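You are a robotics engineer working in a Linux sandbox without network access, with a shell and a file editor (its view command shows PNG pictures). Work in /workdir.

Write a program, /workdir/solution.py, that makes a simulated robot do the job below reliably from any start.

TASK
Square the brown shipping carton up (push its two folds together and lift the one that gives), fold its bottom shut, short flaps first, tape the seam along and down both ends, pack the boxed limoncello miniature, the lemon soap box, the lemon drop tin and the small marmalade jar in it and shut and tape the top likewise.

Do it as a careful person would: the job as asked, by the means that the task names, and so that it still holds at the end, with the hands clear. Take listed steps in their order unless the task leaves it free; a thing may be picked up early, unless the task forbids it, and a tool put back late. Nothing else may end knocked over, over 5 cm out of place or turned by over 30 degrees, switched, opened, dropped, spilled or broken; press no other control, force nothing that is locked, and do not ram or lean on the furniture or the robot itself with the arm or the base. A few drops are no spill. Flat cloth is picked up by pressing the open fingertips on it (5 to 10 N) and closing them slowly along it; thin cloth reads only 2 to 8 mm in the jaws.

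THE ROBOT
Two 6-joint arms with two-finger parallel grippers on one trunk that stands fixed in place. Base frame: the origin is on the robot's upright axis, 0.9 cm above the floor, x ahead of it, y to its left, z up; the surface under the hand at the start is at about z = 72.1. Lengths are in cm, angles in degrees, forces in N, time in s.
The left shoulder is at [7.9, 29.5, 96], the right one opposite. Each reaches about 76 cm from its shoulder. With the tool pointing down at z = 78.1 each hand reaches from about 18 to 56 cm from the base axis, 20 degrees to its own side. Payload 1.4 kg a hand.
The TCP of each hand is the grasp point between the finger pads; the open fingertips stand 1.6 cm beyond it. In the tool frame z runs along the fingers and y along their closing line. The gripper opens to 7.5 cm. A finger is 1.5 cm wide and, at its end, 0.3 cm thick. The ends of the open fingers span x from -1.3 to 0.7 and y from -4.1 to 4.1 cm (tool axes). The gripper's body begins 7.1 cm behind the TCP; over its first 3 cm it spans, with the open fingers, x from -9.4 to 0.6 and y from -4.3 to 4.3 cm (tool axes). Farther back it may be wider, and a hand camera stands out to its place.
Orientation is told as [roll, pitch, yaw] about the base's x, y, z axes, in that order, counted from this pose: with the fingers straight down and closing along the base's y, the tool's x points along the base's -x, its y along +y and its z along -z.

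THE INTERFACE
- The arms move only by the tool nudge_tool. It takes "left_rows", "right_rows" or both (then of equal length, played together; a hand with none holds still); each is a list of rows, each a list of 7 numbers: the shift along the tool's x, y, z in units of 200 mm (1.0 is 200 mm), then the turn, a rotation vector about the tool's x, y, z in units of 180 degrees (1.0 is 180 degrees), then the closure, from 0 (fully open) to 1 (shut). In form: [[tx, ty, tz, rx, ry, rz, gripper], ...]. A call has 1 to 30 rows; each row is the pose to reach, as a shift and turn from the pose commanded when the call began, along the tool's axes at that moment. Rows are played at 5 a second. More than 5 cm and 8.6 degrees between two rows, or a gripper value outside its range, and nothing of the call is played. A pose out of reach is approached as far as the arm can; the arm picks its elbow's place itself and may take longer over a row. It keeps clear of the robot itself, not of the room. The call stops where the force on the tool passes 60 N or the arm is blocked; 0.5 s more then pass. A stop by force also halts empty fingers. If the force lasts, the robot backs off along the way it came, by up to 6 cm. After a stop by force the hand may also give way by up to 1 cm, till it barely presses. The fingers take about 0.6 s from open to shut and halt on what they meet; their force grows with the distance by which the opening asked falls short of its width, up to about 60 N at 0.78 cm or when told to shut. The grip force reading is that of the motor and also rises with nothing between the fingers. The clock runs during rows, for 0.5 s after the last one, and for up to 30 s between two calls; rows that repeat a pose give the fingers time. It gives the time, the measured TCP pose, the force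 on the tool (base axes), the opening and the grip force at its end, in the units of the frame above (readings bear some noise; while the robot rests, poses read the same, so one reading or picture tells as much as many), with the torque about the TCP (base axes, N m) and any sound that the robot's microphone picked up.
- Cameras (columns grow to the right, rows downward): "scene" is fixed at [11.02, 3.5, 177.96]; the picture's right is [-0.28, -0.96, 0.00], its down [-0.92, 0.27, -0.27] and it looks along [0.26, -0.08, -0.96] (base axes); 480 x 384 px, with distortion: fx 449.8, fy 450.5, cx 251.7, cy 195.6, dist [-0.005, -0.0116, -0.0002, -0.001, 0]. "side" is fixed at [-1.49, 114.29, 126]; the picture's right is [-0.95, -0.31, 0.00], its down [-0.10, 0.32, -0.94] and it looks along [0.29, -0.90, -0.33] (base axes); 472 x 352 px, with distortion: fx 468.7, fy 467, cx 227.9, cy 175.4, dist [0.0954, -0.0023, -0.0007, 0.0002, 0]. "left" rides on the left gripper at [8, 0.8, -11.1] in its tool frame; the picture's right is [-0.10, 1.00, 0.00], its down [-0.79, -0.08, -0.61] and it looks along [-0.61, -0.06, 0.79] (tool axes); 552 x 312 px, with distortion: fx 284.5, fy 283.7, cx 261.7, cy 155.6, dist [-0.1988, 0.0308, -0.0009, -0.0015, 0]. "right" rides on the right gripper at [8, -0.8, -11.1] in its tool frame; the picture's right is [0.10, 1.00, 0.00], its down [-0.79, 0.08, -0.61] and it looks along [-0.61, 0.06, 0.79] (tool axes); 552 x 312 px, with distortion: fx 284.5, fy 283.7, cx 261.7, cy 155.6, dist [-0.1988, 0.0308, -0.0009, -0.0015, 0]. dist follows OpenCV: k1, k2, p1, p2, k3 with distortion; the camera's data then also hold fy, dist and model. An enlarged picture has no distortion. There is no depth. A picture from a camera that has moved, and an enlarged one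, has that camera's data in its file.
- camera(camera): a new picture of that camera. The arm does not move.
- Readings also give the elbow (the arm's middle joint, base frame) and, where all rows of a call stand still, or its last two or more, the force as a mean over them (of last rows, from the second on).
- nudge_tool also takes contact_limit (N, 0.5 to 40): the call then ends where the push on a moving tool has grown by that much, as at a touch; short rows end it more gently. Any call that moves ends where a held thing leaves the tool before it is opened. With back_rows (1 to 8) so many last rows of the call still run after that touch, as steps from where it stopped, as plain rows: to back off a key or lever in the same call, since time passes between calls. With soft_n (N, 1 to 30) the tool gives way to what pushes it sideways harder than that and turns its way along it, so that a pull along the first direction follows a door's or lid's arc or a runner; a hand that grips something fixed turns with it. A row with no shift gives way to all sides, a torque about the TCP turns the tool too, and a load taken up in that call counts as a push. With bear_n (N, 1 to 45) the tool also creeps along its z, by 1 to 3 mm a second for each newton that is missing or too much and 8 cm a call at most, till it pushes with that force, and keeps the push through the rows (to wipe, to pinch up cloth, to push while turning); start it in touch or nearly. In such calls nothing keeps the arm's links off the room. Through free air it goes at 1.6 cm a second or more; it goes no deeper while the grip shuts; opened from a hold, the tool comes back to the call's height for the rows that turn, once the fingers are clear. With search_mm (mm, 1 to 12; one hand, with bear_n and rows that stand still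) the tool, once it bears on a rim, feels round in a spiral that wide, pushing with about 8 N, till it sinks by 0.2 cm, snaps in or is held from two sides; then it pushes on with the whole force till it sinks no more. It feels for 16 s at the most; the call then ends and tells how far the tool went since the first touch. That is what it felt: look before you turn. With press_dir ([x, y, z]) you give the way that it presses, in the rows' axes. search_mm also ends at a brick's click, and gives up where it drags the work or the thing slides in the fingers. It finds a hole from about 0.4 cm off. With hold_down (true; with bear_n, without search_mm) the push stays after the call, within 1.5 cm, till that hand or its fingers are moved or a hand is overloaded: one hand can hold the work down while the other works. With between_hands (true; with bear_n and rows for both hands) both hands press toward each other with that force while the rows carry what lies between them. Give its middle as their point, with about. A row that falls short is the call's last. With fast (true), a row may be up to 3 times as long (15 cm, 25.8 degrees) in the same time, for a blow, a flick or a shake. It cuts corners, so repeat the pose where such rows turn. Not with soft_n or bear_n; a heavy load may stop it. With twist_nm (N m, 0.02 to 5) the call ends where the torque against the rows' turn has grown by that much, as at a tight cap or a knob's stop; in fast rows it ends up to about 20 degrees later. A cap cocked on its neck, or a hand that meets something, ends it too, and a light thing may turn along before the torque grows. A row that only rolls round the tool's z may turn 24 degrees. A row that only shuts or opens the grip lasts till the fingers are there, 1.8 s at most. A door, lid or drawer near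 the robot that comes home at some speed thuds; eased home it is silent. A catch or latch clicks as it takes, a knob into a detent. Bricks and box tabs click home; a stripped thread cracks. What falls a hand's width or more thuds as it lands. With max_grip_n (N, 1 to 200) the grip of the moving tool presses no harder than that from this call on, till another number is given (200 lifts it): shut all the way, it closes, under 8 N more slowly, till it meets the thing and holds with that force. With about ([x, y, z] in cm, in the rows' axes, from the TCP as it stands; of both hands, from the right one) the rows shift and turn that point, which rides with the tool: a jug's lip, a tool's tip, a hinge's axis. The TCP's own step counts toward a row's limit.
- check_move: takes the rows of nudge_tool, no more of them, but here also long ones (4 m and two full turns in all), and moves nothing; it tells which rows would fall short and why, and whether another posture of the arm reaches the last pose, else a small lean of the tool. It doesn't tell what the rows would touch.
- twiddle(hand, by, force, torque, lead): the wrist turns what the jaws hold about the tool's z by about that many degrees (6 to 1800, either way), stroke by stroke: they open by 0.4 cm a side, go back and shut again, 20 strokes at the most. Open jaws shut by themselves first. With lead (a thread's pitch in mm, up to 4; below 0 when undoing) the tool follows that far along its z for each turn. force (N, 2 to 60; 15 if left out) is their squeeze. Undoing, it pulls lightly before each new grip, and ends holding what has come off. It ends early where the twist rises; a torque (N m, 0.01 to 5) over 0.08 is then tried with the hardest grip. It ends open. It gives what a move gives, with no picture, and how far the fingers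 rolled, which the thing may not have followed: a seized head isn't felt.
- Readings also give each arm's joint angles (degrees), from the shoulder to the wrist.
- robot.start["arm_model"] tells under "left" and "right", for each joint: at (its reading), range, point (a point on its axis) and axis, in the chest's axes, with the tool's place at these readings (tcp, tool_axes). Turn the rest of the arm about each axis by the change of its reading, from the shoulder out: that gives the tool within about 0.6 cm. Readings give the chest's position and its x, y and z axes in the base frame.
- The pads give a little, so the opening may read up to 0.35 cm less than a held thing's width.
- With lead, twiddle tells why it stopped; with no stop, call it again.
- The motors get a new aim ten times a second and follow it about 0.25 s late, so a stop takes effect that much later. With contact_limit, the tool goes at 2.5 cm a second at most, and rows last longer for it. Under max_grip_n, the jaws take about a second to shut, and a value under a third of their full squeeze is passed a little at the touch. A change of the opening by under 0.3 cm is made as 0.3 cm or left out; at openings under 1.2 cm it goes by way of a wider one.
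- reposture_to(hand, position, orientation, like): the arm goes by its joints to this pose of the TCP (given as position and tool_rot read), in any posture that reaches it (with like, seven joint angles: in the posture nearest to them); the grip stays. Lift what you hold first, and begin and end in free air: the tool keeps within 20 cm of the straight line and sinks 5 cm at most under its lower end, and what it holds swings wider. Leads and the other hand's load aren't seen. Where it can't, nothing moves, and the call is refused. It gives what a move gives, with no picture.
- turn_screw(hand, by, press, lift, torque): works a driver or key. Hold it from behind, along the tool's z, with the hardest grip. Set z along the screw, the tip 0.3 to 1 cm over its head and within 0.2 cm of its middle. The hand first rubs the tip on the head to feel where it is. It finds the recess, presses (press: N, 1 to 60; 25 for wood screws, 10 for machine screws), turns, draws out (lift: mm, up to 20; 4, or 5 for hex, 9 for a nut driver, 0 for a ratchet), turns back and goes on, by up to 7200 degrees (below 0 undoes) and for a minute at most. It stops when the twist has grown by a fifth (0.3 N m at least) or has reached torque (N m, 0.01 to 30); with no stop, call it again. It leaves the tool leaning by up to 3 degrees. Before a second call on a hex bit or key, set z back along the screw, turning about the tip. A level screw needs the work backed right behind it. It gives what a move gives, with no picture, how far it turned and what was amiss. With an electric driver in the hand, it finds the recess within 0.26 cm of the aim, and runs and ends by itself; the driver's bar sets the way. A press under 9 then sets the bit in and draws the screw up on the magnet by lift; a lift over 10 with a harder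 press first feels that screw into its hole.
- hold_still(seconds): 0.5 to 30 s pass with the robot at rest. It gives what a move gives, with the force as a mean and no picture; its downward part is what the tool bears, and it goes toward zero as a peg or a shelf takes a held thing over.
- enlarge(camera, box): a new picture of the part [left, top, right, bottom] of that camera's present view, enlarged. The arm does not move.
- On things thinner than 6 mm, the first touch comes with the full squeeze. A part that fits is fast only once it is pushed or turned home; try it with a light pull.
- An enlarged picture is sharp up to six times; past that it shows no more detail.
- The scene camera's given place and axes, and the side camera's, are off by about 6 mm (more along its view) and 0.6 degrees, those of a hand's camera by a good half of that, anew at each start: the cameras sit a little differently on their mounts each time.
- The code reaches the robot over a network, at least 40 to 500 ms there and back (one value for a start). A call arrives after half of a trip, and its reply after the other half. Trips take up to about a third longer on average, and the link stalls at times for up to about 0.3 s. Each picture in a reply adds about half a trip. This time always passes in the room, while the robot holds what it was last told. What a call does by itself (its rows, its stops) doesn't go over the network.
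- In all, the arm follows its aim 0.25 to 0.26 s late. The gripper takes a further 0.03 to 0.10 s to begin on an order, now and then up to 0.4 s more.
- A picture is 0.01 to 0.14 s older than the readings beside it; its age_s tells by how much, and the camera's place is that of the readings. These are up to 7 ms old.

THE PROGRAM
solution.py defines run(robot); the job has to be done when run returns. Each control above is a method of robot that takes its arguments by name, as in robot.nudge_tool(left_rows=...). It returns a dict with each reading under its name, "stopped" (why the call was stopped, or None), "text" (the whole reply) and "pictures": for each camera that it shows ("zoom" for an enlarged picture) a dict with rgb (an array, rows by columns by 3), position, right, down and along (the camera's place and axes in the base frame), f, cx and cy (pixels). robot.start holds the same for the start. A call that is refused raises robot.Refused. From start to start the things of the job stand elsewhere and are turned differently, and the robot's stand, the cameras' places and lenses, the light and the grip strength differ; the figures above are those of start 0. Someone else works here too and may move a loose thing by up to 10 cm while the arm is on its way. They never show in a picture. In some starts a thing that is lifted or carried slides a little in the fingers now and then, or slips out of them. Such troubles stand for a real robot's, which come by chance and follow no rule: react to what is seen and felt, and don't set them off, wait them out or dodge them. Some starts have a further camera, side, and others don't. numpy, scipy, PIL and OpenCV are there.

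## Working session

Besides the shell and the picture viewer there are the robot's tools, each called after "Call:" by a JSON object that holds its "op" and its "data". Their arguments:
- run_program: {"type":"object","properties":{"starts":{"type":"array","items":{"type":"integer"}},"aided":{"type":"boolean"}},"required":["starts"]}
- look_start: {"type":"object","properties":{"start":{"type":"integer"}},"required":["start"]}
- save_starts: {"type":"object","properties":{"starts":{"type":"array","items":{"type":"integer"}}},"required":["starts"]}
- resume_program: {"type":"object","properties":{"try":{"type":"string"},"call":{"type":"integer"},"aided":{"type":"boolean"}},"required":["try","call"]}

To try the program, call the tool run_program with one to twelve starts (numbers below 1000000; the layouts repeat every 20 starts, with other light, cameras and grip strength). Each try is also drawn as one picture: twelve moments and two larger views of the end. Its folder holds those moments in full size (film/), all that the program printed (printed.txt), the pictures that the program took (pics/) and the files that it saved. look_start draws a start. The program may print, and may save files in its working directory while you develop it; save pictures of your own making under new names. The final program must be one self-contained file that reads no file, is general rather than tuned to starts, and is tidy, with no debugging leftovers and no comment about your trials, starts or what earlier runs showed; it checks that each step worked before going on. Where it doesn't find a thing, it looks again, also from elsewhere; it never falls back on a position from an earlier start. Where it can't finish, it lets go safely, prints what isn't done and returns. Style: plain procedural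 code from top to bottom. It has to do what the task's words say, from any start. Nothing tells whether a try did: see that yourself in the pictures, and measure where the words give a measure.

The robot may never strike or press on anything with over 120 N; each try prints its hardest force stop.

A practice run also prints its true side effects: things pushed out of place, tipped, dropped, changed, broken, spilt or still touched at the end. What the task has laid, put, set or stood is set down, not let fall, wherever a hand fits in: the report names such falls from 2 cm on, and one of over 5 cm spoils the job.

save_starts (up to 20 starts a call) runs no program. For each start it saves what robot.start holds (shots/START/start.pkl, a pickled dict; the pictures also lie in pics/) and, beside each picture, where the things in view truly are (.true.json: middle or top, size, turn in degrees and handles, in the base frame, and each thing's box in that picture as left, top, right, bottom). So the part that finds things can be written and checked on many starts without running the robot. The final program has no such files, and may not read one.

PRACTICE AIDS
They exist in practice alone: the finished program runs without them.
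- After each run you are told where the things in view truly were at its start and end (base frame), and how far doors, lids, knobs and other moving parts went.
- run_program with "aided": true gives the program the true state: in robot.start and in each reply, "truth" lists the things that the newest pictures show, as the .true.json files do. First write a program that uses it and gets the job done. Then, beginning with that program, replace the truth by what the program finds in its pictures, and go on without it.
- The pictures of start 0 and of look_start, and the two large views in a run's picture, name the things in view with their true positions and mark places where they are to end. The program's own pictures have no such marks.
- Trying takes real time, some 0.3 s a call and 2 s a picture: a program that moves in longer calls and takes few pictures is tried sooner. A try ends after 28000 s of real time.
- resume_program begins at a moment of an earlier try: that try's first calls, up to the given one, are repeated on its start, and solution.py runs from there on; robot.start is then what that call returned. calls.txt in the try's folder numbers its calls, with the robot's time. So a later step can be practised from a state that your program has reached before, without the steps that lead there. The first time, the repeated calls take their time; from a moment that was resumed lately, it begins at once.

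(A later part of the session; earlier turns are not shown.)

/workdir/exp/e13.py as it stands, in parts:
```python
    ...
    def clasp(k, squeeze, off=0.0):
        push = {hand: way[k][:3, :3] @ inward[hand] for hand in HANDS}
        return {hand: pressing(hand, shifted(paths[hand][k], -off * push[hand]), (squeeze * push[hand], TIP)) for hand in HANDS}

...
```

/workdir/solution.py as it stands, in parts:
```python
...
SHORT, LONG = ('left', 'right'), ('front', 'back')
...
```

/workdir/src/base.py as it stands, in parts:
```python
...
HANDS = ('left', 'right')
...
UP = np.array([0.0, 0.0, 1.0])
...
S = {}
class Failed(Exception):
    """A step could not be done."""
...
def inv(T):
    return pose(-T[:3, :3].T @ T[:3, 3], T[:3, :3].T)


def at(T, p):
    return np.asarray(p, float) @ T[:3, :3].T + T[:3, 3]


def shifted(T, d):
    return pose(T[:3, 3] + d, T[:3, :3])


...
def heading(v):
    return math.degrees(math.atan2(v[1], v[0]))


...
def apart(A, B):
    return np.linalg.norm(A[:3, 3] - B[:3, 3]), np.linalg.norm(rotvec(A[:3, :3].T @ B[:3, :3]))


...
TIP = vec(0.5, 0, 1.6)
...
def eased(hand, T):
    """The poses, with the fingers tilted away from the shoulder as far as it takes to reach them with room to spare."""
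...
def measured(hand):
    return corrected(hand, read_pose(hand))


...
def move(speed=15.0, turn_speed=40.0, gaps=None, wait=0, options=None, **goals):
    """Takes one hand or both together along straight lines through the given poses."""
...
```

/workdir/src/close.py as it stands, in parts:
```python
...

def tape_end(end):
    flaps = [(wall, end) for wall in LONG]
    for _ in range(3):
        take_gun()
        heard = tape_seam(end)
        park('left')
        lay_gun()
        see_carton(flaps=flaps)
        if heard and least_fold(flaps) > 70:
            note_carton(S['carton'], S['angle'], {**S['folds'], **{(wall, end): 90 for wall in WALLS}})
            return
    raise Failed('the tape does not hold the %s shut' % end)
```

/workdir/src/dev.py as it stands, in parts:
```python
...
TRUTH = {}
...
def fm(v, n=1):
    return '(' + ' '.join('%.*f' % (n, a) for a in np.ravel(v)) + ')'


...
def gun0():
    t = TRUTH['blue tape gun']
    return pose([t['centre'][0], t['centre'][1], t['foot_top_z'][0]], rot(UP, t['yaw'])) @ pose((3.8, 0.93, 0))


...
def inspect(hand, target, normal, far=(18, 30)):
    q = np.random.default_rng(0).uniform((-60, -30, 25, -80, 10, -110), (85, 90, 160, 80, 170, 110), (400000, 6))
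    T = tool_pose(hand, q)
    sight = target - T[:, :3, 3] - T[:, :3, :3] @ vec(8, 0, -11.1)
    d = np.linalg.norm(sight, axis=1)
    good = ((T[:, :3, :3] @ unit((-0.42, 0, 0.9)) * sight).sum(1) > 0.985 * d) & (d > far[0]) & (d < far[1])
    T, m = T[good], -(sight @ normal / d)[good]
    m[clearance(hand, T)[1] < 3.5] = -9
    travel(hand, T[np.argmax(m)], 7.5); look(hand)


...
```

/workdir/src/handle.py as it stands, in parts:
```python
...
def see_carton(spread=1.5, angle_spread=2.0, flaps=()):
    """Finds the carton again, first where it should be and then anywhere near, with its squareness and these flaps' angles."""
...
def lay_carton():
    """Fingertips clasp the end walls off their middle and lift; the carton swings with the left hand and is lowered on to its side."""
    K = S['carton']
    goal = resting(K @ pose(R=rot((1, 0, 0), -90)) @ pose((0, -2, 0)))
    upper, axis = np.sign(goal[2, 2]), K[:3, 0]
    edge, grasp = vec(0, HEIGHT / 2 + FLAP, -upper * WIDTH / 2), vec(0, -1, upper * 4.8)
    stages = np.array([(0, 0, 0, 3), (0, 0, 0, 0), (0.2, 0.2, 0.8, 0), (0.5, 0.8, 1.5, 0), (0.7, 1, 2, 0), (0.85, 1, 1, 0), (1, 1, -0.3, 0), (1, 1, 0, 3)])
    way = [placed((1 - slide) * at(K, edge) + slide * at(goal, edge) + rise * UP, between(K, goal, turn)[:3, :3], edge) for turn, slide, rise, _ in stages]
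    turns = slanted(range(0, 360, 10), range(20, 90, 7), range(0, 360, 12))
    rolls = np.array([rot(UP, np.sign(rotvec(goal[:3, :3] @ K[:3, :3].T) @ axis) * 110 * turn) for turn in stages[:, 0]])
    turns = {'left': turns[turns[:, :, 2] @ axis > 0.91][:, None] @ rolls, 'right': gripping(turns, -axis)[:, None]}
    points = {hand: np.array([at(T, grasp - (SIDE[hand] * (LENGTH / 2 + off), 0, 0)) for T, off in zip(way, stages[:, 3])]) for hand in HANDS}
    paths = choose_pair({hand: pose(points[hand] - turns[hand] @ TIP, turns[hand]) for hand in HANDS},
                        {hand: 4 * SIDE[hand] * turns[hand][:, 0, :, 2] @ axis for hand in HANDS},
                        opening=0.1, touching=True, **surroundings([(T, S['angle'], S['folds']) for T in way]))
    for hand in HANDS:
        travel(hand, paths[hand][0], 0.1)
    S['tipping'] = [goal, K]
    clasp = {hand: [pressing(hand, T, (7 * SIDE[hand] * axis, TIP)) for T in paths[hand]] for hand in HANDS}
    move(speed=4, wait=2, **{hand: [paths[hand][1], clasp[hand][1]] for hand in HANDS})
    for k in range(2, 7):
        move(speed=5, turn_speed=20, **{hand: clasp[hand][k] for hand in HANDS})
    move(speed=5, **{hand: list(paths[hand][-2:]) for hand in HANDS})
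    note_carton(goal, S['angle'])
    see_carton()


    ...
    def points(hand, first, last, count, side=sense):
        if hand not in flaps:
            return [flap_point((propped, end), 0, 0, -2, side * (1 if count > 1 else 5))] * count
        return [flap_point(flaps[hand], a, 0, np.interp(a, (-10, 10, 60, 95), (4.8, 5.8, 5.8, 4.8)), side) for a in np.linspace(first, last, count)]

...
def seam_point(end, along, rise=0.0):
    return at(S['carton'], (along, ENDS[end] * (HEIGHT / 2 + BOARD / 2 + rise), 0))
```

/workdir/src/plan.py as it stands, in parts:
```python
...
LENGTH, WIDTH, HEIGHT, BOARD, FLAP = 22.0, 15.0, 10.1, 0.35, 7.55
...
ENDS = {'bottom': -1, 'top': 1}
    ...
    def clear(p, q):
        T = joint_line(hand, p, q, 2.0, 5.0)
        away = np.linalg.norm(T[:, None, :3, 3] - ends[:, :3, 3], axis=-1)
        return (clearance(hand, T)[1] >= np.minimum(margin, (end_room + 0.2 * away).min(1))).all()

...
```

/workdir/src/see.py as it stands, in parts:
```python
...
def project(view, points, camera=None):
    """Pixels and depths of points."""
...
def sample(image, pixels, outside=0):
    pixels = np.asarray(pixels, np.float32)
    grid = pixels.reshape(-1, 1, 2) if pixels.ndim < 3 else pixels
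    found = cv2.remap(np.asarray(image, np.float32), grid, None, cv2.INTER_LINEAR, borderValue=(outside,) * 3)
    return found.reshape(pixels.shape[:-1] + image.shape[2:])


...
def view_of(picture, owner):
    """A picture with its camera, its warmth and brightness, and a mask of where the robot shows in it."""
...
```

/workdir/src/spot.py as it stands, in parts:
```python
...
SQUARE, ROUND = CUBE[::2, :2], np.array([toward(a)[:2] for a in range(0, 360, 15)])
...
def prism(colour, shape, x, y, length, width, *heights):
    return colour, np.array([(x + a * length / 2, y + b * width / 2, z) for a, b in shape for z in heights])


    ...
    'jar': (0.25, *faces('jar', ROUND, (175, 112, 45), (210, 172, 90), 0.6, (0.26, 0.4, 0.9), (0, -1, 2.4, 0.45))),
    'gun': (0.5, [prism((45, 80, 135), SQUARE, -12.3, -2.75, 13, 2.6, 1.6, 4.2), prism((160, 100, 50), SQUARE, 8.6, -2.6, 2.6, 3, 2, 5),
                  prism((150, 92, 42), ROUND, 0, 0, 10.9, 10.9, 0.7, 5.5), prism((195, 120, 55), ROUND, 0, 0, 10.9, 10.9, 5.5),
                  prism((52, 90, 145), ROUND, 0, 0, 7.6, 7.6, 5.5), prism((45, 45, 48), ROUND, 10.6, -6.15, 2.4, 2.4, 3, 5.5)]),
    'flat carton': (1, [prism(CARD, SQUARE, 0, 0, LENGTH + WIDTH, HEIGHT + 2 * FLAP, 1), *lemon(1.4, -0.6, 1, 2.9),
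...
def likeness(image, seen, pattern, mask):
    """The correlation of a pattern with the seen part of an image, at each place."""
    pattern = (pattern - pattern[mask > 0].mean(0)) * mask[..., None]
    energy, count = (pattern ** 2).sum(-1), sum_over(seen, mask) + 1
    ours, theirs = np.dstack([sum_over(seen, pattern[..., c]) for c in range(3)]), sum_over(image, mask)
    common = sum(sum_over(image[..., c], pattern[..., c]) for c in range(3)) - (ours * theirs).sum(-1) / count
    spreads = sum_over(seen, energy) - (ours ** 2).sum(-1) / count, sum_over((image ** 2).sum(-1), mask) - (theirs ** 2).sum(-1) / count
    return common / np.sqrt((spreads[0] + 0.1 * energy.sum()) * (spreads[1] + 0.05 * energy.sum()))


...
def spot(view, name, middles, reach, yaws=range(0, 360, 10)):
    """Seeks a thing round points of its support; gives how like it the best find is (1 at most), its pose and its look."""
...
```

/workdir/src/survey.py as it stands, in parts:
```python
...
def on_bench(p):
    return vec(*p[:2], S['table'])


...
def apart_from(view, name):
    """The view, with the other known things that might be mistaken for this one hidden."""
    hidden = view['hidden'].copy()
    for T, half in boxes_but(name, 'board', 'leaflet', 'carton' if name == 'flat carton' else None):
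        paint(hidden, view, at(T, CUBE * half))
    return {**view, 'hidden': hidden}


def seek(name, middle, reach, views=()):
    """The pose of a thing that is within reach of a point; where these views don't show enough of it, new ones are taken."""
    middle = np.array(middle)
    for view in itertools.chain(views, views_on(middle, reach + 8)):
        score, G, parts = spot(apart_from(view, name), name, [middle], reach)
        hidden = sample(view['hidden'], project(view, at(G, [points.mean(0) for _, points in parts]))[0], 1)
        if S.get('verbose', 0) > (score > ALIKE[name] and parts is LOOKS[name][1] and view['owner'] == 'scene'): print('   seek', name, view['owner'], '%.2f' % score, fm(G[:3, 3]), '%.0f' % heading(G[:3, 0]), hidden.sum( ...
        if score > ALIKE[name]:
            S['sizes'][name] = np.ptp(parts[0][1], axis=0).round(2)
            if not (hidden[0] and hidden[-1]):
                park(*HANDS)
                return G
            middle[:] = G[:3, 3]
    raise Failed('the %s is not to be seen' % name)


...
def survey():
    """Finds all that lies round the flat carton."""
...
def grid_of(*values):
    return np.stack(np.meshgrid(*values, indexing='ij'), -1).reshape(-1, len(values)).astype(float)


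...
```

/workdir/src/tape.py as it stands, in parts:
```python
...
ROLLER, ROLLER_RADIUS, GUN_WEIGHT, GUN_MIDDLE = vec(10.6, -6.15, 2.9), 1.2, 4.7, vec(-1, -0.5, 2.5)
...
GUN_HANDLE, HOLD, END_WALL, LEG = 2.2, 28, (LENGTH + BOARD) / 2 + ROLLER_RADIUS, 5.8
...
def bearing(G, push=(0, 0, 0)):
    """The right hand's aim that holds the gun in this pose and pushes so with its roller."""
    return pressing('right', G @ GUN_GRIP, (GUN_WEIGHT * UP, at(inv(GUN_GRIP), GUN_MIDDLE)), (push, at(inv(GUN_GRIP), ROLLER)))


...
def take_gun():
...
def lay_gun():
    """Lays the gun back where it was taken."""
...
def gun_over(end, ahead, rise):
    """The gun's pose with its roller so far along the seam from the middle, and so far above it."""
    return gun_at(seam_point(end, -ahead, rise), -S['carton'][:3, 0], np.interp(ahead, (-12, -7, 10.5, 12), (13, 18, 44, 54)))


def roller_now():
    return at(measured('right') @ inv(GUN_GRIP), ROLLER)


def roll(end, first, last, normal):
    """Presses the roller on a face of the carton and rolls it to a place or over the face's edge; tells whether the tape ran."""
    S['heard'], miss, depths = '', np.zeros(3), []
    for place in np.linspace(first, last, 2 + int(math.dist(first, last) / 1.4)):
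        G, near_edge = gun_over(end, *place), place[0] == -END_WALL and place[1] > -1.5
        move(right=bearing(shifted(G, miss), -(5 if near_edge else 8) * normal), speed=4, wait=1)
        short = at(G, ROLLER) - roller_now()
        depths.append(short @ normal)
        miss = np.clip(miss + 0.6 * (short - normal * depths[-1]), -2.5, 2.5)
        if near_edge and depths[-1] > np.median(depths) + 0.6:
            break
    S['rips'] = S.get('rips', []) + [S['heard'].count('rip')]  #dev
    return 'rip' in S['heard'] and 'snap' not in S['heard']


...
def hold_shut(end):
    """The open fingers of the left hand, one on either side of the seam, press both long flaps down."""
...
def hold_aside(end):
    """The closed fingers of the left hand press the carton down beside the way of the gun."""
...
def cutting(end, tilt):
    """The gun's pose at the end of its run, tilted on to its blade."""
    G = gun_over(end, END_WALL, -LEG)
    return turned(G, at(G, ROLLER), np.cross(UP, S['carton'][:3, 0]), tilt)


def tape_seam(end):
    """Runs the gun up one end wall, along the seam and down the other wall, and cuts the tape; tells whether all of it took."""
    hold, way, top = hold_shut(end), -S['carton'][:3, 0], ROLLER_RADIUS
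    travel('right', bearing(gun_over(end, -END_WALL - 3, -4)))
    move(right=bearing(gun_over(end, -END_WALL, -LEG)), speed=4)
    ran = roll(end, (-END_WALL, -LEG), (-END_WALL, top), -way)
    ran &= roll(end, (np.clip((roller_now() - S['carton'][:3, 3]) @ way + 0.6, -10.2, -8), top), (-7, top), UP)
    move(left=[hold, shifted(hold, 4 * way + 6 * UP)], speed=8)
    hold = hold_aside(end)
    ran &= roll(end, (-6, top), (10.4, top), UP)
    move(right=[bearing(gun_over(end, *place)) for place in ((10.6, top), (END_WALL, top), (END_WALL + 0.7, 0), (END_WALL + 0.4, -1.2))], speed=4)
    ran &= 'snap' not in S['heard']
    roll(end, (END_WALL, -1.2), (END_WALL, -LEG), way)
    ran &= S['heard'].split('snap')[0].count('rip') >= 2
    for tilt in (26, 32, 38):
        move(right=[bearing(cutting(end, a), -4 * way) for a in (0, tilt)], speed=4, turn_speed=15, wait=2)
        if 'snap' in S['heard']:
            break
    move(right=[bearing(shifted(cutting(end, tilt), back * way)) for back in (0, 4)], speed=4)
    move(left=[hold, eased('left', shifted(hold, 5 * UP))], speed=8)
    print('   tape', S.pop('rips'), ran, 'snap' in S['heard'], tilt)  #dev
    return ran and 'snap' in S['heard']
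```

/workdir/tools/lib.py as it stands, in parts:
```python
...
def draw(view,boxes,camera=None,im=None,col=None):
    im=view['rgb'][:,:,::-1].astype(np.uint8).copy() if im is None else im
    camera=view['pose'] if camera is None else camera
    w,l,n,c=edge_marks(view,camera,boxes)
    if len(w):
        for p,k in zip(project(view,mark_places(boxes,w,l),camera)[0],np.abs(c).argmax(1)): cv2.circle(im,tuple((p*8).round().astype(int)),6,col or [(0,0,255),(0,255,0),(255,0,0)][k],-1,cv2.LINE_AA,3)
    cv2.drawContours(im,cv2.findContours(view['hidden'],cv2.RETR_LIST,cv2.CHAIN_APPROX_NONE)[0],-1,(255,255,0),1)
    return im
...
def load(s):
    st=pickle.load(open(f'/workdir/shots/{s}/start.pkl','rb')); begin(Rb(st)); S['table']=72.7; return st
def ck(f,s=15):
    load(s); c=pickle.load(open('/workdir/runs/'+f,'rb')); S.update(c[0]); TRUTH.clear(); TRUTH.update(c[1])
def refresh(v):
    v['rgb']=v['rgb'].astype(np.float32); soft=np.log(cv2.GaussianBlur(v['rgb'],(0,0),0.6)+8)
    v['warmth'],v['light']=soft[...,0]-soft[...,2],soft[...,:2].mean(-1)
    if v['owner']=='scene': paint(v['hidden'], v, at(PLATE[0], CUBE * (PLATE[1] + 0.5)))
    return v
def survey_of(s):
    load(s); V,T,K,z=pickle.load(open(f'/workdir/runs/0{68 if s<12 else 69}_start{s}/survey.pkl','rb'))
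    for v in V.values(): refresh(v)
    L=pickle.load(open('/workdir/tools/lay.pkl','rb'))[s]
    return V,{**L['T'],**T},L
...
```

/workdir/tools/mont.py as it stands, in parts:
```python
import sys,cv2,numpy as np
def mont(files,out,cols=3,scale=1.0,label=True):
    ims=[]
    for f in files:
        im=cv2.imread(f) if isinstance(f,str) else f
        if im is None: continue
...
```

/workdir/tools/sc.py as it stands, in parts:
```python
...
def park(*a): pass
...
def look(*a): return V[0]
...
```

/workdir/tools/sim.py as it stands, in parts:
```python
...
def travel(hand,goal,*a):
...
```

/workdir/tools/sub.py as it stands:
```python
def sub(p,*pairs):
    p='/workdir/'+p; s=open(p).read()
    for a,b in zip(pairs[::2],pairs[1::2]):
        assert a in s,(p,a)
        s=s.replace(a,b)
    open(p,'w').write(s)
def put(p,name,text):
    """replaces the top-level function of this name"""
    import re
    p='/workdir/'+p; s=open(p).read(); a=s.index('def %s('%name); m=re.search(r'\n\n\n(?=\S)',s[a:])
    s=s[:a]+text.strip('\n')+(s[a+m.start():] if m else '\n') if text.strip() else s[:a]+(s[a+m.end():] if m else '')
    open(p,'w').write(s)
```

```bash
cd /workdir && python3 - <<'E'
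import sys; sys.path.insert(0,'tools')
from sub import *
sub('src/tape.py',"or over the face's edge; tells whether the tape ran.","or over the face's edge; counts the rips of the tape.",
"    S['heard'], miss, depths = '', np.zeros(3), []\n","    before, miss, depths = rips_heard(), np.zeros(3), []\n",
"""    S['rips'] = S.get('rips', []) + [S['heard'].count('rip')]  #dev
    return 'rip' in S['heard'] and 'snap' not in S['heard']
""","    return rips_heard() - before\n",
"def roll(end",'''def rips_heard():
    """The tape rips every two centimetres or so as it comes off the roll, and snaps when it is cut."""
    return S['heard'].split('snap')[0].count('rip')


def roll(end''')
put('src/tape.py','tape_seam','''
def tape_seam(end):
    """Runs the gun up one end wall, along the seam and down the other wall, and cuts the tape; tells whether all of it took."""
    hold, way, top = hold_shut(end), -S['carton'][:3, 0], ROLLER_RADIUS
    travel('right', bearing(gun_over(end, -END_WALL - 3, -4)))
    S['heard'] = ''
    move(right=bearing(gun_over(end, -END_WALL, -LEG)), speed=4)
    first_leg = roll(end, (-END_WALL, -LEG), (-END_WALL, top), -way)
    roll(end, (np.clip((roller_now() - S['carton'][:3, 3]) @ way + 0.6, -10.2, -7.2), top), (-7, top), UP)
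    move(left=[hold, shifted(hold, 4 * way + 6 * UP)], speed=8)
    hold = hold_aside(end)
    seam = roll(end, (-6, top), (10.4, top), UP)
    below_edge = min(roller_now()[2] - seam_point(end, 0, top)[2], 0) - 2
    corner = (10.6, top), (END_WALL, top), (END_WALL + 0.7, 0), (END_WALL + 0.4, below_edge)
    move(right=[bearing(gun_over(end, *place)) for place in corner], speed=4)
    last_leg = roll(end, (END_WALL, below_edge), (END_WALL, -LEG), way)
    for tilt in (26, 32, 38):
        move(right=[bearing(cutting(end, a), -4 * way) for a in (0, tilt)], speed=4, turn_speed=15, wait=2)
        if 'snap' in S['heard']:
            break
    move(right=[bearing(shifted(cutting(end, tilt), back * way)) for back in (0, 4)], speed=4)
    move(left=[hold, eased('left', shifted(hold, 5 * UP))], speed=8)
    print('   tape', first_leg, seam, last_leg, 'snap' in S['heard'], tilt)  #dev
    return min(first_leg, last_leg) >= 2 and seam >= 6 and 'snap' in S['heard']


def tape_shows(end):
    """Whether the seam is of a warmer colour than the flaps beside it, all along."""
    view = look('scene', S['carton'][:3, 3])
    spots = at(S['carton'], grid_of(np.linspace(-9, 9, 9), ENDS[end] * HEIGHT / 2, (-6, -5, 5, 6, -0.5, 0, 0.5)))
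    warmth = sample(view['warmth'], project(view, spots)[0]).reshape(9, -1)
    print('   seam', fm(np.median(warmth[:, 4:], 1) - np.median(warmth[:, :4], 1), 1))  #dev
    return (np.median(warmth[:, 4:], 1) - np.median(warmth[:, :4], 1) > 0.08).all()
''')
put('src/close.py','tape_end','''
def tape_end(end):
    for _ in range(3):
        take_gun()
        heard = tape_seam(end)
        park('left')
        lay_gun()
        see_carton()
        if not tape_shows(end):
            see_carton(flaps=[(wall, end) for wall in LONG])
        elif heard:
            look_at_legs(end)  #dev
            return
    raise Failed('the tape does not hold the %s shut' % end)
''')
open('src/dev.py','a').write('''

def look_at_legs(end):
    if not S.get('legs'): return
    for hand, s in (('left', -1), ('right', 1)):
        try:
            inspect(hand, seam_point(end, s * 11, -3), s * S['carton'][:3, 0], (15, 30)); park(hand)
        except Failed: pass
''')
sub('src/dev.py',"travel(hand, T[np.argmax(m)], 7.5); look(hand)","travel(hand, T[np.argmax(m)], 7.5); cv2.imwrite('leg_%04d.png' % S['robot'].n, look(hand)['rgb'][:, :, ::-1])")
E
grep -n -A25 "CHECKPOINT 6" runs/080_start7/log.txt | cut -c1-140; ls runs/080_start7/pics | tail -42 | grep png | tr '\n' ' '
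```

```text
104:CHECKPOINT 6 call 866 clock 1949.5
105-   gun move [-2. -4.  0.] room 4.9
106-   close gun 0.45 (-0.2 -0.7) 16
107-   gun move [-16.   4.  20.] room 5.0
108-   close gun 0.67 (0.3 0.3) 134
109-   gun move [-16.   4.  20.] room 5.0
110-   [889] stopped in row 5 (right hand): the force on the tool passed its limit at 97 N (the readings are from after the stop); the comma
111-Trouble: a hand met something
112-   FAILED [889] play:310 < move:330 < follow:337 < swing_gun:1594 < take_gun:1623 < tape_end:1792
113-[894] take_stock: (50 -20 -50) a89 (49 39) sh0.81 | a89 bt=39 ft=48 lt=87 rt=86
114-   gun move [-12.  -6.  10.] room 5.8
115-   close gun 0.36 (9.3 -3.8) 104
116-   gun move [-12.  -6.  10.] room 5.8
117-   close gun 0.46 (0.2 0.7) 138
118-   gun move [-12.  -6.  10.] room 5.8
119-   [907] stopped in row 4 (right hand): the held thing left the tool; the commanded pose is now the measured one
120-   gun move [-16.   6.  30.] room 5.1
121-   seek gun scene 0.42 (53.8 -30.9 73.0) 89 0.0 6
122-   seek gun right 0.41 (54.7 -31.3 73.0) 103 2.0 6
123-   seek gun right 0.38 (50.3 -35.8 73.0) 83 5.0 6
124-   seek gun right 0.37 (55.8 -30.9 73.0) 85 0.0 6
125-   seek gun left 0.46 (28.0 -28.3 73.0) 81 4.0 6
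126-Trouble: the gun is not to be seen
127-   FAILED [944] seek:983 < see_thing:988 < take_gun:1620 < tape_end:1792
128-Trouble: the carton is not to be seen
129-   FAILED [946] see_carton:1297 < take_stock:2011
861_zoom.png 878_zoom.png 887_zoom.png 907_zoom.png 927_zoom.png 929_zoom.png 931_right.png 942_zoom.png 944_right.png 946_zoom.png 952_scene.png 956_zoom.png 957_zoom.png 959_right.png 961_zoom.png 963_right.png 965_zoom.png 978_zoom.png 990_zoom.png 993_right.png 997_right.png 
```

```bash
cd /workdir && ls runs/080_start7/pics | grep png | sort -n | tail -32 | tr '\n' ' '; cat > /tmp/a.py <<'E'
import pickle,cv2,numpy as np
ims=[]
for n in ('0393','0406','0869','0882','0897','0901'):
    v,name,before,T,t=pickle.load(open('/workdir/runs/080_start7/close_%s.pkl'%n,'rb')); g=T['blue tape gun']; print(n,before[:2,3].round(1),np.degrees(np.arctan2(before[1,0],before[0,0])).round(),g['centre'],g['yaw']); ims.append(v['rgb'][:,:,::-1])
cv2.imwrite('/workdir/view/a.png',cv2.resize(np.vstack([np.hstack(ims[:3]),np.hstack(ims[3:])]),None,fx=.8,fy=.8))
E
python3 /tmp/a.py
```

```text
887_zoom.png 907_zoom.png 927_zoom.png 929_zoom.png 931_right.png 942_zoom.png 944_right.png 946_zoom.png 952_scene.png 956_zoom.png 957_zoom.png 959_right.png 961_zoom.png 963_right.png 965_zoom.png 978_zoom.png 990_zoom.png 993_right.png 997_right.png 1000_right.png 1005_left.png 1008_scene.png 1009_zoom.png 1010_scene.png 1011_zoom.png 1014_right.png 1017_right.png 1020_right.png 1025_left.png 1028_scene.png 1029_zoom.png 1030_scene.png 0393 [ 63.5 -35.6] 25.0 [60.9, -38.8, 76.4] 25.0
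0406 [ 59.5 -35.3] 55.0 [58.4, -39.4, 76.4] 54.0
0869 [ 59.2 -35.3] 54.0 [58.1, -39.5, 76.4] 54.0
0882 [ 56.7 -38.9] -82.0 [55.5, -43.2, 76.4] 53.0
0897 [ 56.7 -38.9] -82.0 [55.5, -43.2, 76.4] 53.0
0901 [ 56.7 -38.9] -82.0 [55.5, -43.2, 76.4] 53.0
```

View /workdir/view/a.png

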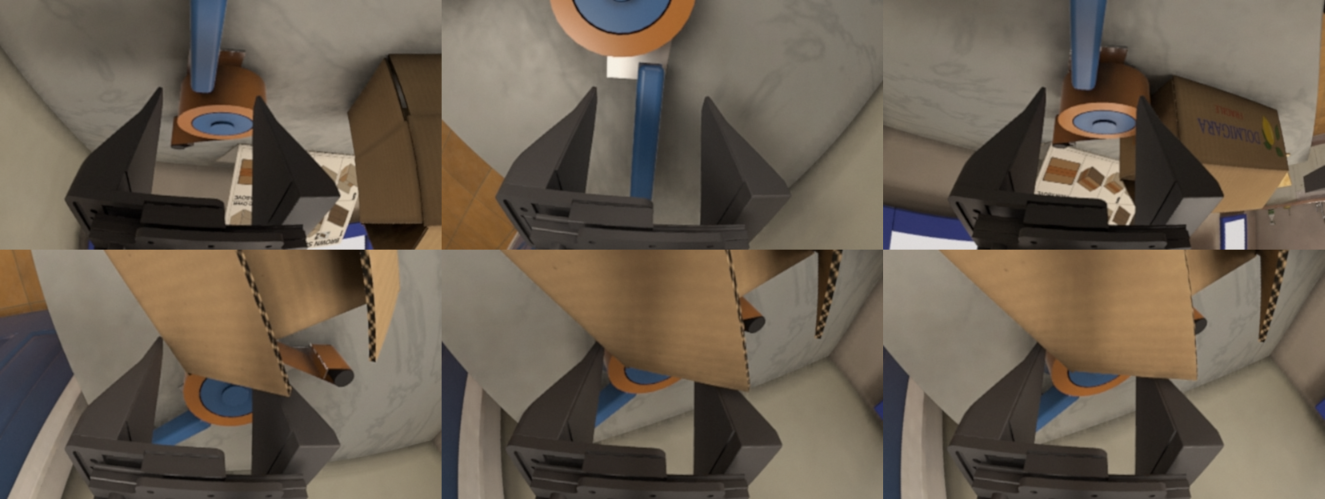

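```bash
cd /workdir && cat > /tmp/a.py <<'E'
exec(open('/workdir/tools/lib.py').read())
import json
ck('080_start7/ck_6.pkl')
j=json.load(open('runs/080_start7/pics/878_zoom.json')); j['rgb']=cv2.imread('runs/080_start7/pics/878_zoom.png')[:,:,::-1]
print({k:v for k,v in j.items() if k!='rgb'})
v=apart_from(view_of(j,'scene'),'gun'); m=on_bench((59,-35))
for y in (range(0,360,10),range(24,85,10)):
    s,G,_=spot(v,'gun',[m],15,y); print(s,G[:3,3],heading(G[:3,0]))
cv2.imwrite('view/a.png',draw(v,S['things']['carton']))
E
python3 /tmp/a.py
```

```text
{'position': [37.44, -26.79, 173.93], 'right': [0.9332, -0.3595, 0.0], 'down': [-0.3409, -0.885, -0.3171], 'along': [0.114, 0.2959, -0.9484], 'f': 705.7, 'cx': 208.2, 'cy': 75.7, 'age_s': 0.083}
0.7618831 [ 59.17 -35.17  73.04] 138.99999999959198
0.7606533 [ 59.17 -35.17  73.04] 53.19999999983878
```

View /workdir/view/a.png

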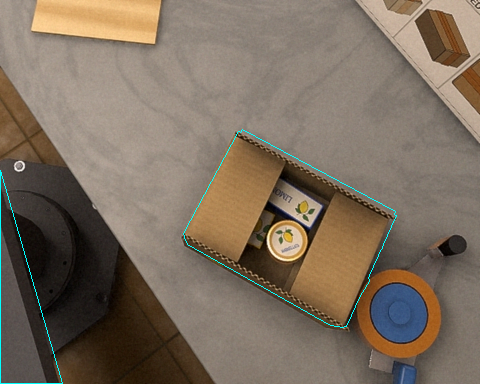

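```bash
cd /workdir && cat > /tmp/a.py <<'E'
exec(open('/workdir/tools/lib.py').read())
import json
ims=[]
for s in (0,2,3,5,11,19):
    ck('080_start%d/ck_3.pkl'%s); n=pickle.load(open('runs/080_start%d/ck_3.pkl'%s,'rb'))[2]
    f=sorted((f for f in glob.glob('runs/080_start%d/pics/*_zoom.json'%s) if int(f.split('/')[-1].split('_')[0])>n),key=lambda f:int(f.split('/')[-1].split('_')[0]))
    best=None
    for g in f[:3]:
        j=json.load(open(g)); j['rgb']=cv2.imread(g[:-4]+'png')[:,:,::-1]; v=view_of(j,'scene'); G=S['poses']['gun']
        d=np.linalg.norm(project(v,G[:3,3])[0]-(240,192))
        if best is None or d<best[0]-20: best=d,v
    v=best[1]; sc,G,parts=spot(v,'gun',[G[:3,3]],10)
    grid=np.stack(np.meshgrid(np.arange(-21,15,0.08),np.arange(8,-12,-0.08),4.0),-1)[:,:,0]
    im=sample(v['rgb'],project(v,at(G,grid))[0]).astype(np.uint8)[:,:,::-1].copy(); eye=at(inv(G),v['pose'][:3,3])
    for c,p in parts:
        q=eye+(p-eye)*(4-eye[2])/(p-eye)[:,2:]; cv2.polylines(im,[cv2.convexHull(np.c_[(q[:,0]+21)/.08,(8-q[:,1])/.08].astype(np.int32))],True,(0,255,0),1)
    cv2.putText(im,'%d %.2f eye %s'%(s,sc,fm(eye,0)),(5,20),0,0.6,(0,0,255),2); ims.append(im)
cv2.imwrite('view/a.png',np.vstack([np.hstack(ims[:3]),np.hstack(ims[3:])]))
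E
python3 /tmp/a.py
```

```text
(no output)
```

View /workdir/view/a.png

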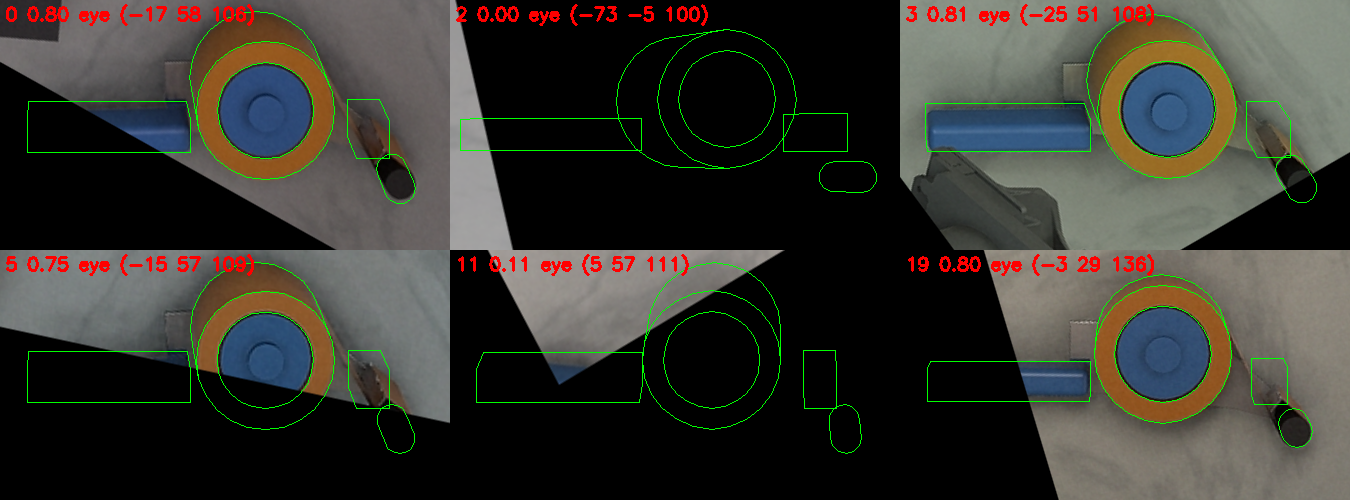

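```bash
cd /workdir && python3 - <<'E'
import sys; sys.path.insert(0,'tools')
from sub import *
sub('src/spot.py',"prism((160, 100, 50), SQUARE, 8.6, -2.6, 2.6, 3, 2, 5)","prism((120, 88, 62), ROUND, 9.2, -3.5, 1.8, 2.2, 1, 5)",
"10.6, -6.15, 2.4, 2.4, 3, 5.5)","10.6, -6.15, 2.4, 2.4, 1, 5.5)",
"(spreads[0] + 0.1 * energy.sum())","(0.85 * spreads[0] + 0.25 * energy.sum())")
E
cat > /tmp/a.py <<'E'
exec(open('/workdir/tools/lib.py').read())
import json
ck('080_start7/ck_6.pkl')
for n in (878,887):
  j=json.load(open('runs/080_start7/pics/%d_zoom.json'%n)); j['rgb']=cv2.imread('runs/080_start7/pics/%d_zoom.png'%n)[:,:,::-1]
  v=apart_from(view_of(j,'scene'),'gun'); m=on_bench((59,-35))
  for y in (range(100,370,10),range(24,85,10)):
    s,G,_=spot(v,'gun',[m],15,y); print(s,G[:3,3],heading(G[:3,0]))
for s in range(20):
    V,T,L=survey_of(s); v=V[list(V)[0]]; TRUTH.update(T); G0=gun0(); S['table']=G0[2,3]; h=heading(G0[:3,0])
    a,G,parts=spot(v,'gun',[G0[:3,3]],8,h+np.arange(-20,21,10)); b=spot(v,'gun',[G0[:3,3]],8,h+np.arange(45,316,10))[0]
    print(s,'%.2f/%.2f'%(a,b),'%.0f'%apart(G,G0)[1],sample(v['hidden'], project(v, at(G, [p.mean(0) for _, p in parts]))[0], 1).round().astype(int)[[0,-1]],end='; ')
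print()
for f in sorted(glob.glob('runs/080*/close_*.pkl')):
    v,name,before,T,t=pickle.load(open(f,'rb')); S['table']=t; S['things']={}
    sc,G,_=spot(refresh(v),name,[before[:3,3]],11); print(name[:3],'%.2f'%sc,end=' ')
E
python3 /tmp/a.py
```

```text
0.7743346 [ 59.17 -35.17  73.04] -94.00000000007203
0.78409 [ 59.17 -35.33  73.04] 53.19999999983878
0.7692538 [ 59.17 -35.17  73.04] -94.00000000007203
0.7867753 [ 59.17 -35.17  73.04] 53.19999999983878
0 0.25/0.27 27 [0 0]; 1 0.15/0.17 31 [0 0]; 2 0.81/0.72 1 [0 0]; 3 0.17/0.30 11 [1 1]; 4 0.26/0.28 31 [0 0]; 5 0.08/0.22 9 [1 1]; 6 0.76/0.68 1 [1 0]; 7 0.00/0.24 18 [1 1]; 8 0.81/0.67 1 [0 0]; 9 0.78/0.80 31 [0 0]; 10 0.14/0.22 22 [1 0]; 11 0.16/0.27 7 [0 0]; 12 0.08/0.25 7 [0 0]; 13 0.29/0.31 30 [0 0]; 14 0.21/0.29 11 [1 0]; 15 0.20/0.35 14 [0 0]; 16 0.82/0.71 1 [0 0]; 17 0.84/0.70 0 [0 0]; 18 0.29/0.31 28 [0 0]; 19 0.15/0.17 28 [0 0]; 
gun 0.66 gun 0.57 gun 0.63 gun 0.62 gun 0.62 gun 0.64 lim 0.79 lim 0.73 soa 0.78 jar 0.78 jar 0.79 tin 0.85 tin 0.86 gun 0.65 gun 0.59 gun 0.63 gun 0.21 gun 0.57 gun 0.67 lim 0.76 lim 0.75 soa 0.73 soa 0.70 jar 0.77 jar 0.76 tin 0.80 gun 0.67 gun 0.56 gun 0.62 gun 0.55 gun 0.52 gun 0.49 gun 0.55 gun 0.64 lim 0.73 lim 0.70 soa 0.73 soa 0.80 jar 0.81 tin 0.83 gun 0.64 gun 0.47 gun 0.69 lim 0.70 lim 0.68 gun 0.61 gun 0.67 gun 0.58 gun 0.57 gun 0.57 gun 0.49 gun 0.62 gun 0.68 lim 0.71 lim 0.79 soa 0.84 soa 0.84 jar 0.70 jar 0.77 tin 0.83 tin 0.84 gun 0.68 gun 0.69 gun 0.62 gun 0.55 gun 0.60 lim 0.76 lim 0.67 soa 0.84 soa 0.77 jar 0.76 jar 0.77 jar 0.75 tin 0.82 tin 0.75 gun 0.42 gun 0.60 gun 0.38 gun 0.43 
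```

```bash
cd /workdir && python3 - <<'E'
import sys; sys.path.insert(0,'tools')
from sub import *
sub('src/survey.py',"            if not (hidden[0] and hidden[-1]):\n","""            expected = name != 'gun' or (name in S['poses'] and apart(G, S['poses'][name])[1] < 20)
            if not hidden[0] or (expected and not hidden[-1]):
""")
E
cat > /tmp/a.py <<'E'
exec(open('/workdir/tools/lib.py').read())
import json
for s in range(20):
    V,T,L=survey_of(s); v=min((v for v in V.values() if v['owner']=='scene'),key=lambda v:v['focal'][0]); TRUTH.update(T); G0=gun0(); S['table']=G0[2,3]; h=heading(G0[:3,0])
    a,G,parts=spot(v,'gun',[G0[:3,3]],8,h+np.arange(-20,21,10)); b=spot(v,'gun',[G0[:3,3]],8,h+np.arange(45,316,10))[0]
    print(s,'%.2f/%.2f'%(a,b),'%.0f'%apart(G,G0)[1],sample(v['hidden'], project(v, at(G, [p.mean(0) for _, p in parts]))[0], 1).round().astype(int)[[0,-1]],end='; ')
E
python3 /tmp/a.py; echo; sed -n 54,62p runs/080_start0/log.txt | cut -c1-150; cat tools/lg.py
```

```text
CHECKPOINT 4 call 528 clock 1279.7
[540] lay_carton: (51 -10 -26) a86  sh0.59 | a91 
[552] lay_carton: (53 -9 -17) a86  sh0.56 | a87  OFF 2.5 7
[564] lay_carton: (47 -2 -8) a87  sh0.59 WIDE | a87  OFF 0.7 4
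[579] carry r 1.8 1-9 to (45 -10 7): (44 -10 7) a87  sh0.42 | a88 
[598] pair (5 5): (44 -11 6) a87 (-27 -23) sh0.58 | a87 lt=-28 rt=-24
[614] carry r 2.2 0-9 to (43 -28 -80): (43 -28 -77) a88  sh0.64 | a87 
[615] pack_thing: (43 -28 -77) a88  sh0.64 | a87 
   limoncello right take -1.6 put -0.2 pitch 6
"""lg.py RUN FROM TO: tips (measured, aim, force) in the carton frame of the last sight before FROM"""
exec(open('/workdir/tools/lib.py').read())
import glob
d=glob.glob('/workdir/runs/%s*'%sys.argv[1])[0]; a0,b0=int(sys.argv[2]),int(sys.argv[3])
f=[f for f in sorted(glob.glob(d+'/sight_*.pkl')) if int(f[-8:-4])>a0][0]
load(15); S.update(pickle.load(open(f,'rb'))[2]); K=S['carton']
for n,r,a in pickle.load(open(d+'/log.pkl','rb')):
  if a0<=n<=b0:
    note(r); print(n,' | '.join(fm(at(inv(K)@measured(h),TIP))+fm(at(inv(K)@a[h],TIP))+fm(force(h)@K[:3,:3],0) for h in HANDS))
    if n==b0: print([fm((inv(K)@measured(h))[:3,[0,2]].T,2) for h in HANDS])Traceback (most recent call last):
  File "/tmp/a.py", line 4, in <module>
    V,T,L=survey_of(s); v=min((v for v in V.values() if v['owner']=='scene'),key=lambda v:v['focal'][0]); TRUTH.update(T); G0=gun0(); S['table']=G0[2,3]; h=heading(G0[:3,0])
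                                                                                                                              ~~~~^^
  File "dev", line 109, in gun0
KeyError: 'blue tape gun'
```

```bash
cd /workdir && cat > /tmp/a.py <<'E'
exec(open('/workdir/tools/lib.py').read())
import json
for s in range(20):
    V,T,L=survey_of(s); v=min((v for v in V.values() if v['owner']=='scene'),key=lambda v:v['focal'][0]); TRUTH.clear(); TRUTH.update(pickle.load(open('/workdir/tools/lay.pkl','rb'))[s]['T']); TRUTH.update(T)
    k=[k for k in TRUTH if 'gun' in k][0]; TRUTH['blue tape gun']=TRUTH[k]
    G0=gun0(); S['table']=G0[2,3]; h=heading(G0[:3,0])
    a,G,parts=spot(v,'gun',[G0[:3,3]],8,h+np.arange(-20,21,10)); b=spot(v,'gun',[G0[:3,3]],8,h+np.arange(45,316,10))[0]
    print(s,k[:4],'%.2f/%.2f'%(a,b),'%.0f'%apart(G,G0)[1],sample(v['hidden'], project(v, at(G, [p.mean(0) for _, p in parts]))[0], 1).round().astype(int)[[0,-1]],end='; ')
E
python3 /tmp/a.py; echo; python3 tools/lg.py 080_start0 530 537;python3 tools/lg.py 080_start11 352 359
```

```text
530 (-13.5 6.3 -6.0)(-14.0 6.8 -5.7)(-1 -1 0) | (13.8 7.2 -5.4)(14.0 6.8 -5.7)(-4 1 0)
531 (-11.1 7.4 -6.2)(-9.5 6.4 -7.9)(-13 0 -1) | (12.7 7.1 -5.6)(6.4 6.7 -5.3)(11 -0 -0)
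532 (-11.5 5.2 -7.1)(-9.4 5.0 -12.1)(-8 2 3) | (11.6 6.0 -9.6)(6.6 5.4 -9.4)(16 -0 -1)
533 (-11.6 7.4 -9.1)(-9.3 7.0 -14.6)(-6 1 1) | (11.5 8.4 -11.7)(6.8 7.9 -12.1)(3 1 1)
534 (-11.2 5.1 -8.9)(-9.4 4.9 -14.0)(-8 1 2) | (11.7 6.6 -11.7)(6.7 5.8 -11.4)(10 1 -2)
535 (-11.0 3.5 -9.5)(-9.4 1.1 -11.1)(-13 2 -5) | (11.8 3.3 -11.5)(6.4 2.0 -8.2)(6 4 -6)
536 (-10.6 0.7 -7.8)(-9.4 -2.1 -6.9)(-13 1 -5) | (13.2 -0.2 -5.9)(6.1 -1.2 -3.8)(16 1 -2)
537 (-13.3 -1.4 -4.4)(-14.0 -1.0 -4.8)(1 -1 1) | (14.1 -0.9 -4.8)(14.0 -1.0 -4.8)(-6 3 1)
['(-0.08 0.99 0.07 0.97 0.06 0.24)', '(0.36 0.48 0.80 -0.23 -0.78 0.58)']
352 (-13.9 6.9 -6.1)(-14.0 6.8 -5.7)(0 0 -0) | (14.2 7.0 -5.8)(14.0 6.8 -5.7)(-7 1 -2)
353 (-11.0 7.2 -6.3)(-9.7 7.1 -8.2)(-10 -1 -1) | (11.3 6.9 -5.4)(8.7 6.9 -4.9)(9 0 1)
354 (-11.1 6.4 -9.8)(-9.6 5.7 -12.5)(-9 0 -1) | (11.3 5.9 -9.0)(8.8 5.6 -9.0)(8 0 3)
355 (-11.3 8.6 -12.0)(-9.5 7.7 -15.1)(-5 1 3) | (11.1 7.9 -11.6)(8.9 8.1 -11.5)(9 -0 2)
356 (-11.3 6.3 -11.3)(-9.4 5.5 -14.6)(-7 1 -1) | (11.3 6.4 -11.2)(8.9 6.0 -10.9)(2 -0 1)
357 (-11.1 2.2 -8.7)(-9.3 1.5 -11.7)(-6 1 -2) | (11.4 2.4 -8.7)(8.8 2.0 -7.9)(6 2 -0)
358 (-10.9 -0.6 -5.6)(-9.3 -1.9 -7.4)(-13 0 -5) | (11.6 -0.7 -5.6)(8.6 -1.3 -3.8)(6 1 -2)
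359 (-14.2 -0.6 -4.5)(-14.0 -1.0 -4.8)(3 1 1) | (13.9 -1.0 -5.2)(14.0 -1.0 -4.8)(-5 1 -1)
['(-0.24 0.75 0.62 0.96 0.11 0.25)', '(-0.02 -0.40 -0.92 -0.53 -0.77 0.35)']Traceback (most recent call last):
  File "/tmp/a.py", line 5, in <module>
    k=[k for k in TRUTH if 'gun' in k][0]; TRUTH['blue tape gun']=TRUTH[k]
      ~~~~~~~~~~~~~~~~~~~~~~~~~~~~~~~~^^^
IndexError: list index out of range
```

```bash
cd /workdir && python3 - <<'E'
import sys; sys.path.insert(0,'tools')
from sub import *
sub('src/handle.py',"""    for k in range(2, 7):
        move(speed=5, turn_speed=20, **{hand: clasp[hand][k] for hand in HANDS})
""","""    miss = dict.fromkeys(HANDS, np.zeros(3))
    for k in (2, 2, 3, 3, 4, 5, 6):
        move(speed=5, turn_speed=20, **{hand: shifted(clasp[hand][k], miss[hand] * (k < 6)) for hand in HANDS})
        for hand in HANDS:
            short = points[hand][k] - at(measured(hand), TIP)
            miss[hand] = np.clip(miss[hand] + 0.7 * (short - axis * (short @ axis)), -2, 2)
""")
E
cat tools/sim.py | head -30; python3 -c "
import pickle; L=pickle.load(open('/workdir/tools/lay.pkl','rb')); print(L[0].keys(), L[0]['T'].keys(), [any('gun' in k for k in L[s]['T']) for s in range(20)])"
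```

```text
"""stand-in world for planning tests: exec after lib.py"""
import inspect as _i
LOG=[]
def _who():
    f=sys._getframe(2)
    while f.f_code.co_name in('choose','choose_pair','best_hand','<dictcomp>','<listcomp>'): f=f.f_back
    return f.f_code.co_name
def dbg_choice(hand,path,settings):
    room,free=clearance(hand,path,**settings); CAND.append((_who(),hand,free.min(),room.min(),path[0]))
CAND=[]
_travel=travel
def travel(hand,goal,*a):
    c=[(sum(apart(goal,x[4]))-0.01*min(x[2],x[3]/6),x) for x in CAND if x[1]==hand]
    if c and min(k for k,x in c)<20:
        LOG.append(min(c,key=lambda k:k[0])[1][:4]); CAND[:]=[x for x in CAND if x[1]!=hand and x[0] in('push_flaps','lay_carton','bend_over')]
    _travel(hand,goal,*a)
class Ideal:
    def __init__(s,st): s.start=st; s.n=0
    def __getattr__(s,n):
        def c(**k):
            s.n+=1; r=dict(s.start); r['text']='clock'; r['heard']='rip'+' snap'*(sys._getframe(3).f_locals.get('tilt',0)>0)
            for h in HANDS:
                T=S['sent'][h]; r[h+'_position']=list(T[:3,3]); r[h+'_tool_rot']=list(Rotation.from_matrix(T[:3,:3]@FINGERS_DOWN).as_euler('xyz',degrees=True)); r[h+'_finger_gap']=S['gap'][h]
            return r
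        return c
def nothing(*a,**k): return ''
shot=true_carton=checkpoint=fl=dbg=look=nothing
def see_carton(*a,**k): return S['carton']
def see_flat_carton(*a,**k): park(*HANDS)
def seek(name,*a,**k): return S['poses'][name]
dict_keys(['T', 'yaw', 'ctr']) dict_keys(['carton', 'boxed limoncello miniature', 'carton inside', 'lemon soap box', 'lemon drop tin', 'small marmalade jar', 'carton left wall', 'carton left bottom flap', 'carton front bottom flap', 'carton left top flap', 'carton front top flap', 'carton back wall', 'carton back bottom flap', 'carton back top flap', 'order board', 'carton leaflet']) [False, False, True, False, False, False, False, False, False, False, False, False, False, False, False, False, False, False, False, False]
```

```bash
cd /workdir && cat > /tmp/a.py <<'E'
exec(open('/workdir/tools/lib.py').read())
for s in range(20):
    V,T,L=survey_of(s); v=min((v for v in V.values() if v['owner']=='scene'),key=lambda v:v['focal'][0]); S['table']=T['carton']['foot_top_z'][0]
    a,G,parts=spot(v,'gun',[on_bench(T['carton']['centre'])-(0,35,0)],42); h=heading(G[:3,0]); b=spot(v,'gun',[G[:3,3]],8,h+np.arange(45,316,10))[0]
    print(s,fm(G[:2,3],0),'%.0f %.2f/%.2f'%(h,a,b),sample(v['hidden'], project(v, at(G, [p.mean(0) for _, p in parts]))[0], 1).round().astype(int)[[0,-1]],end='; ')
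E
python3 /tmp/a.py &
cd /workdir; cat >> tools/sim.py <<'E'
def tape_shows(e): return True
_n=[0]
def rips_heard(): _n[0]+=9; return _n[0]
E
python3 tools/dry.py 0 7; wait
```

```text
(44 -15 -53) 7.7/32 (47 -13 -49) 3.5/35 0 27s 635 lay_carton.r(0.8,6) 
(44 -15 -53) 9.1/32 (47 -14 -50) 4.4/36 7 24s 674 lay_carton.r(0.8,3) 
0 (34 -53) 5 0.81/0.75 [1 0]; 1 (43 -72) 6 0.80/0.68 [0 0]; 2 (39 -72) -6 0.81/0.72 [0 0]; 3 (43 -60) -12 0.78/0.75 [1 0]; 4 (66 -44) 11 0.80/0.71 [0 0]; 5 (38 -51) -1 0.78/0.72 [1 0]; 6 (51 -60) 9 0.76/0.68 [1 0]; 7 (64 -36) 25 0.81/0.73 [1 0]; 8 (39 -50) -16 0.81/0.67 [0 0]; 9 (38 -47) 19 0.81/0.69 [0 0]; 10 (65 -39) 46 0.82/0.70 [0 0]; 11 (57 -57) 11 0.82/0.68 [0 0]; 12 (-14 -41) -18 0.42/0.45 [0 1]; 13 (45 -64) 19 0.76/0.72 [1 0]; 14 (41 -61) -5 0.77/0.73 [1 0]; 15 (60 -50) -9 0.83/0.71 [0 0]; 16 (53 -53) 16 0.82/0.71 [0 0]; 17 (50 -42) 16 0.84/0.70 [0 0]; 18 (36 -54) 21 0.79/0.67 [0 0]; 19 (71 -39) 60 0.82/0.71 [1 0]; 
```

```bash
cd /workdir && head -8 runs/080_start12/log.txt | cut -c1-120; grep -h "^Trouble" runs/080_*/log.txt | cut -c1-170 | sort | uniq -c
```

```text
   seek gun scene 0.46 (-14.1 -40.8 73.2) -20 5.0 6
   seek gun scene 0.46 (-14.4 -41.2 73.2) -22 5.0 6
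   seek gun right 0.80 (23.9 -70.2 73.2) -6 0.0 6
   squaring place (44 -30 -104) 5.2 room 3.4; now (25 -27 -126) -11.3
   squaring place (44 -30 -104) 5.2 room 3.4; now (34 -26 -134) -1.9
   squaring place (44 -30 -104) 5.2 room 3.4; now (36 -29 -123) 0.0
   squaring place (44 -30 -104) 5.2 room 3.4; now (44 -31 -107) 4.6
   calibrated on 18 of 18 tips 4 cost 39 table 72.03
     20 Trouble: a hand fell short
      6 Trouble: a hand met something
      2 Trouble: a thing slipped out of the fingers
     20 Trouble: row 1 steps farther than a row can; nothing moved
      6 Trouble: the bottom flaps do not stay folded
      9 Trouble: the carton is not to be seen
      5 Trouble: the gun is not to be seen
      2 Trouble: the right hand cannot reach where it should go
      1 Trouble: the tape does not hold the bottom shut
```

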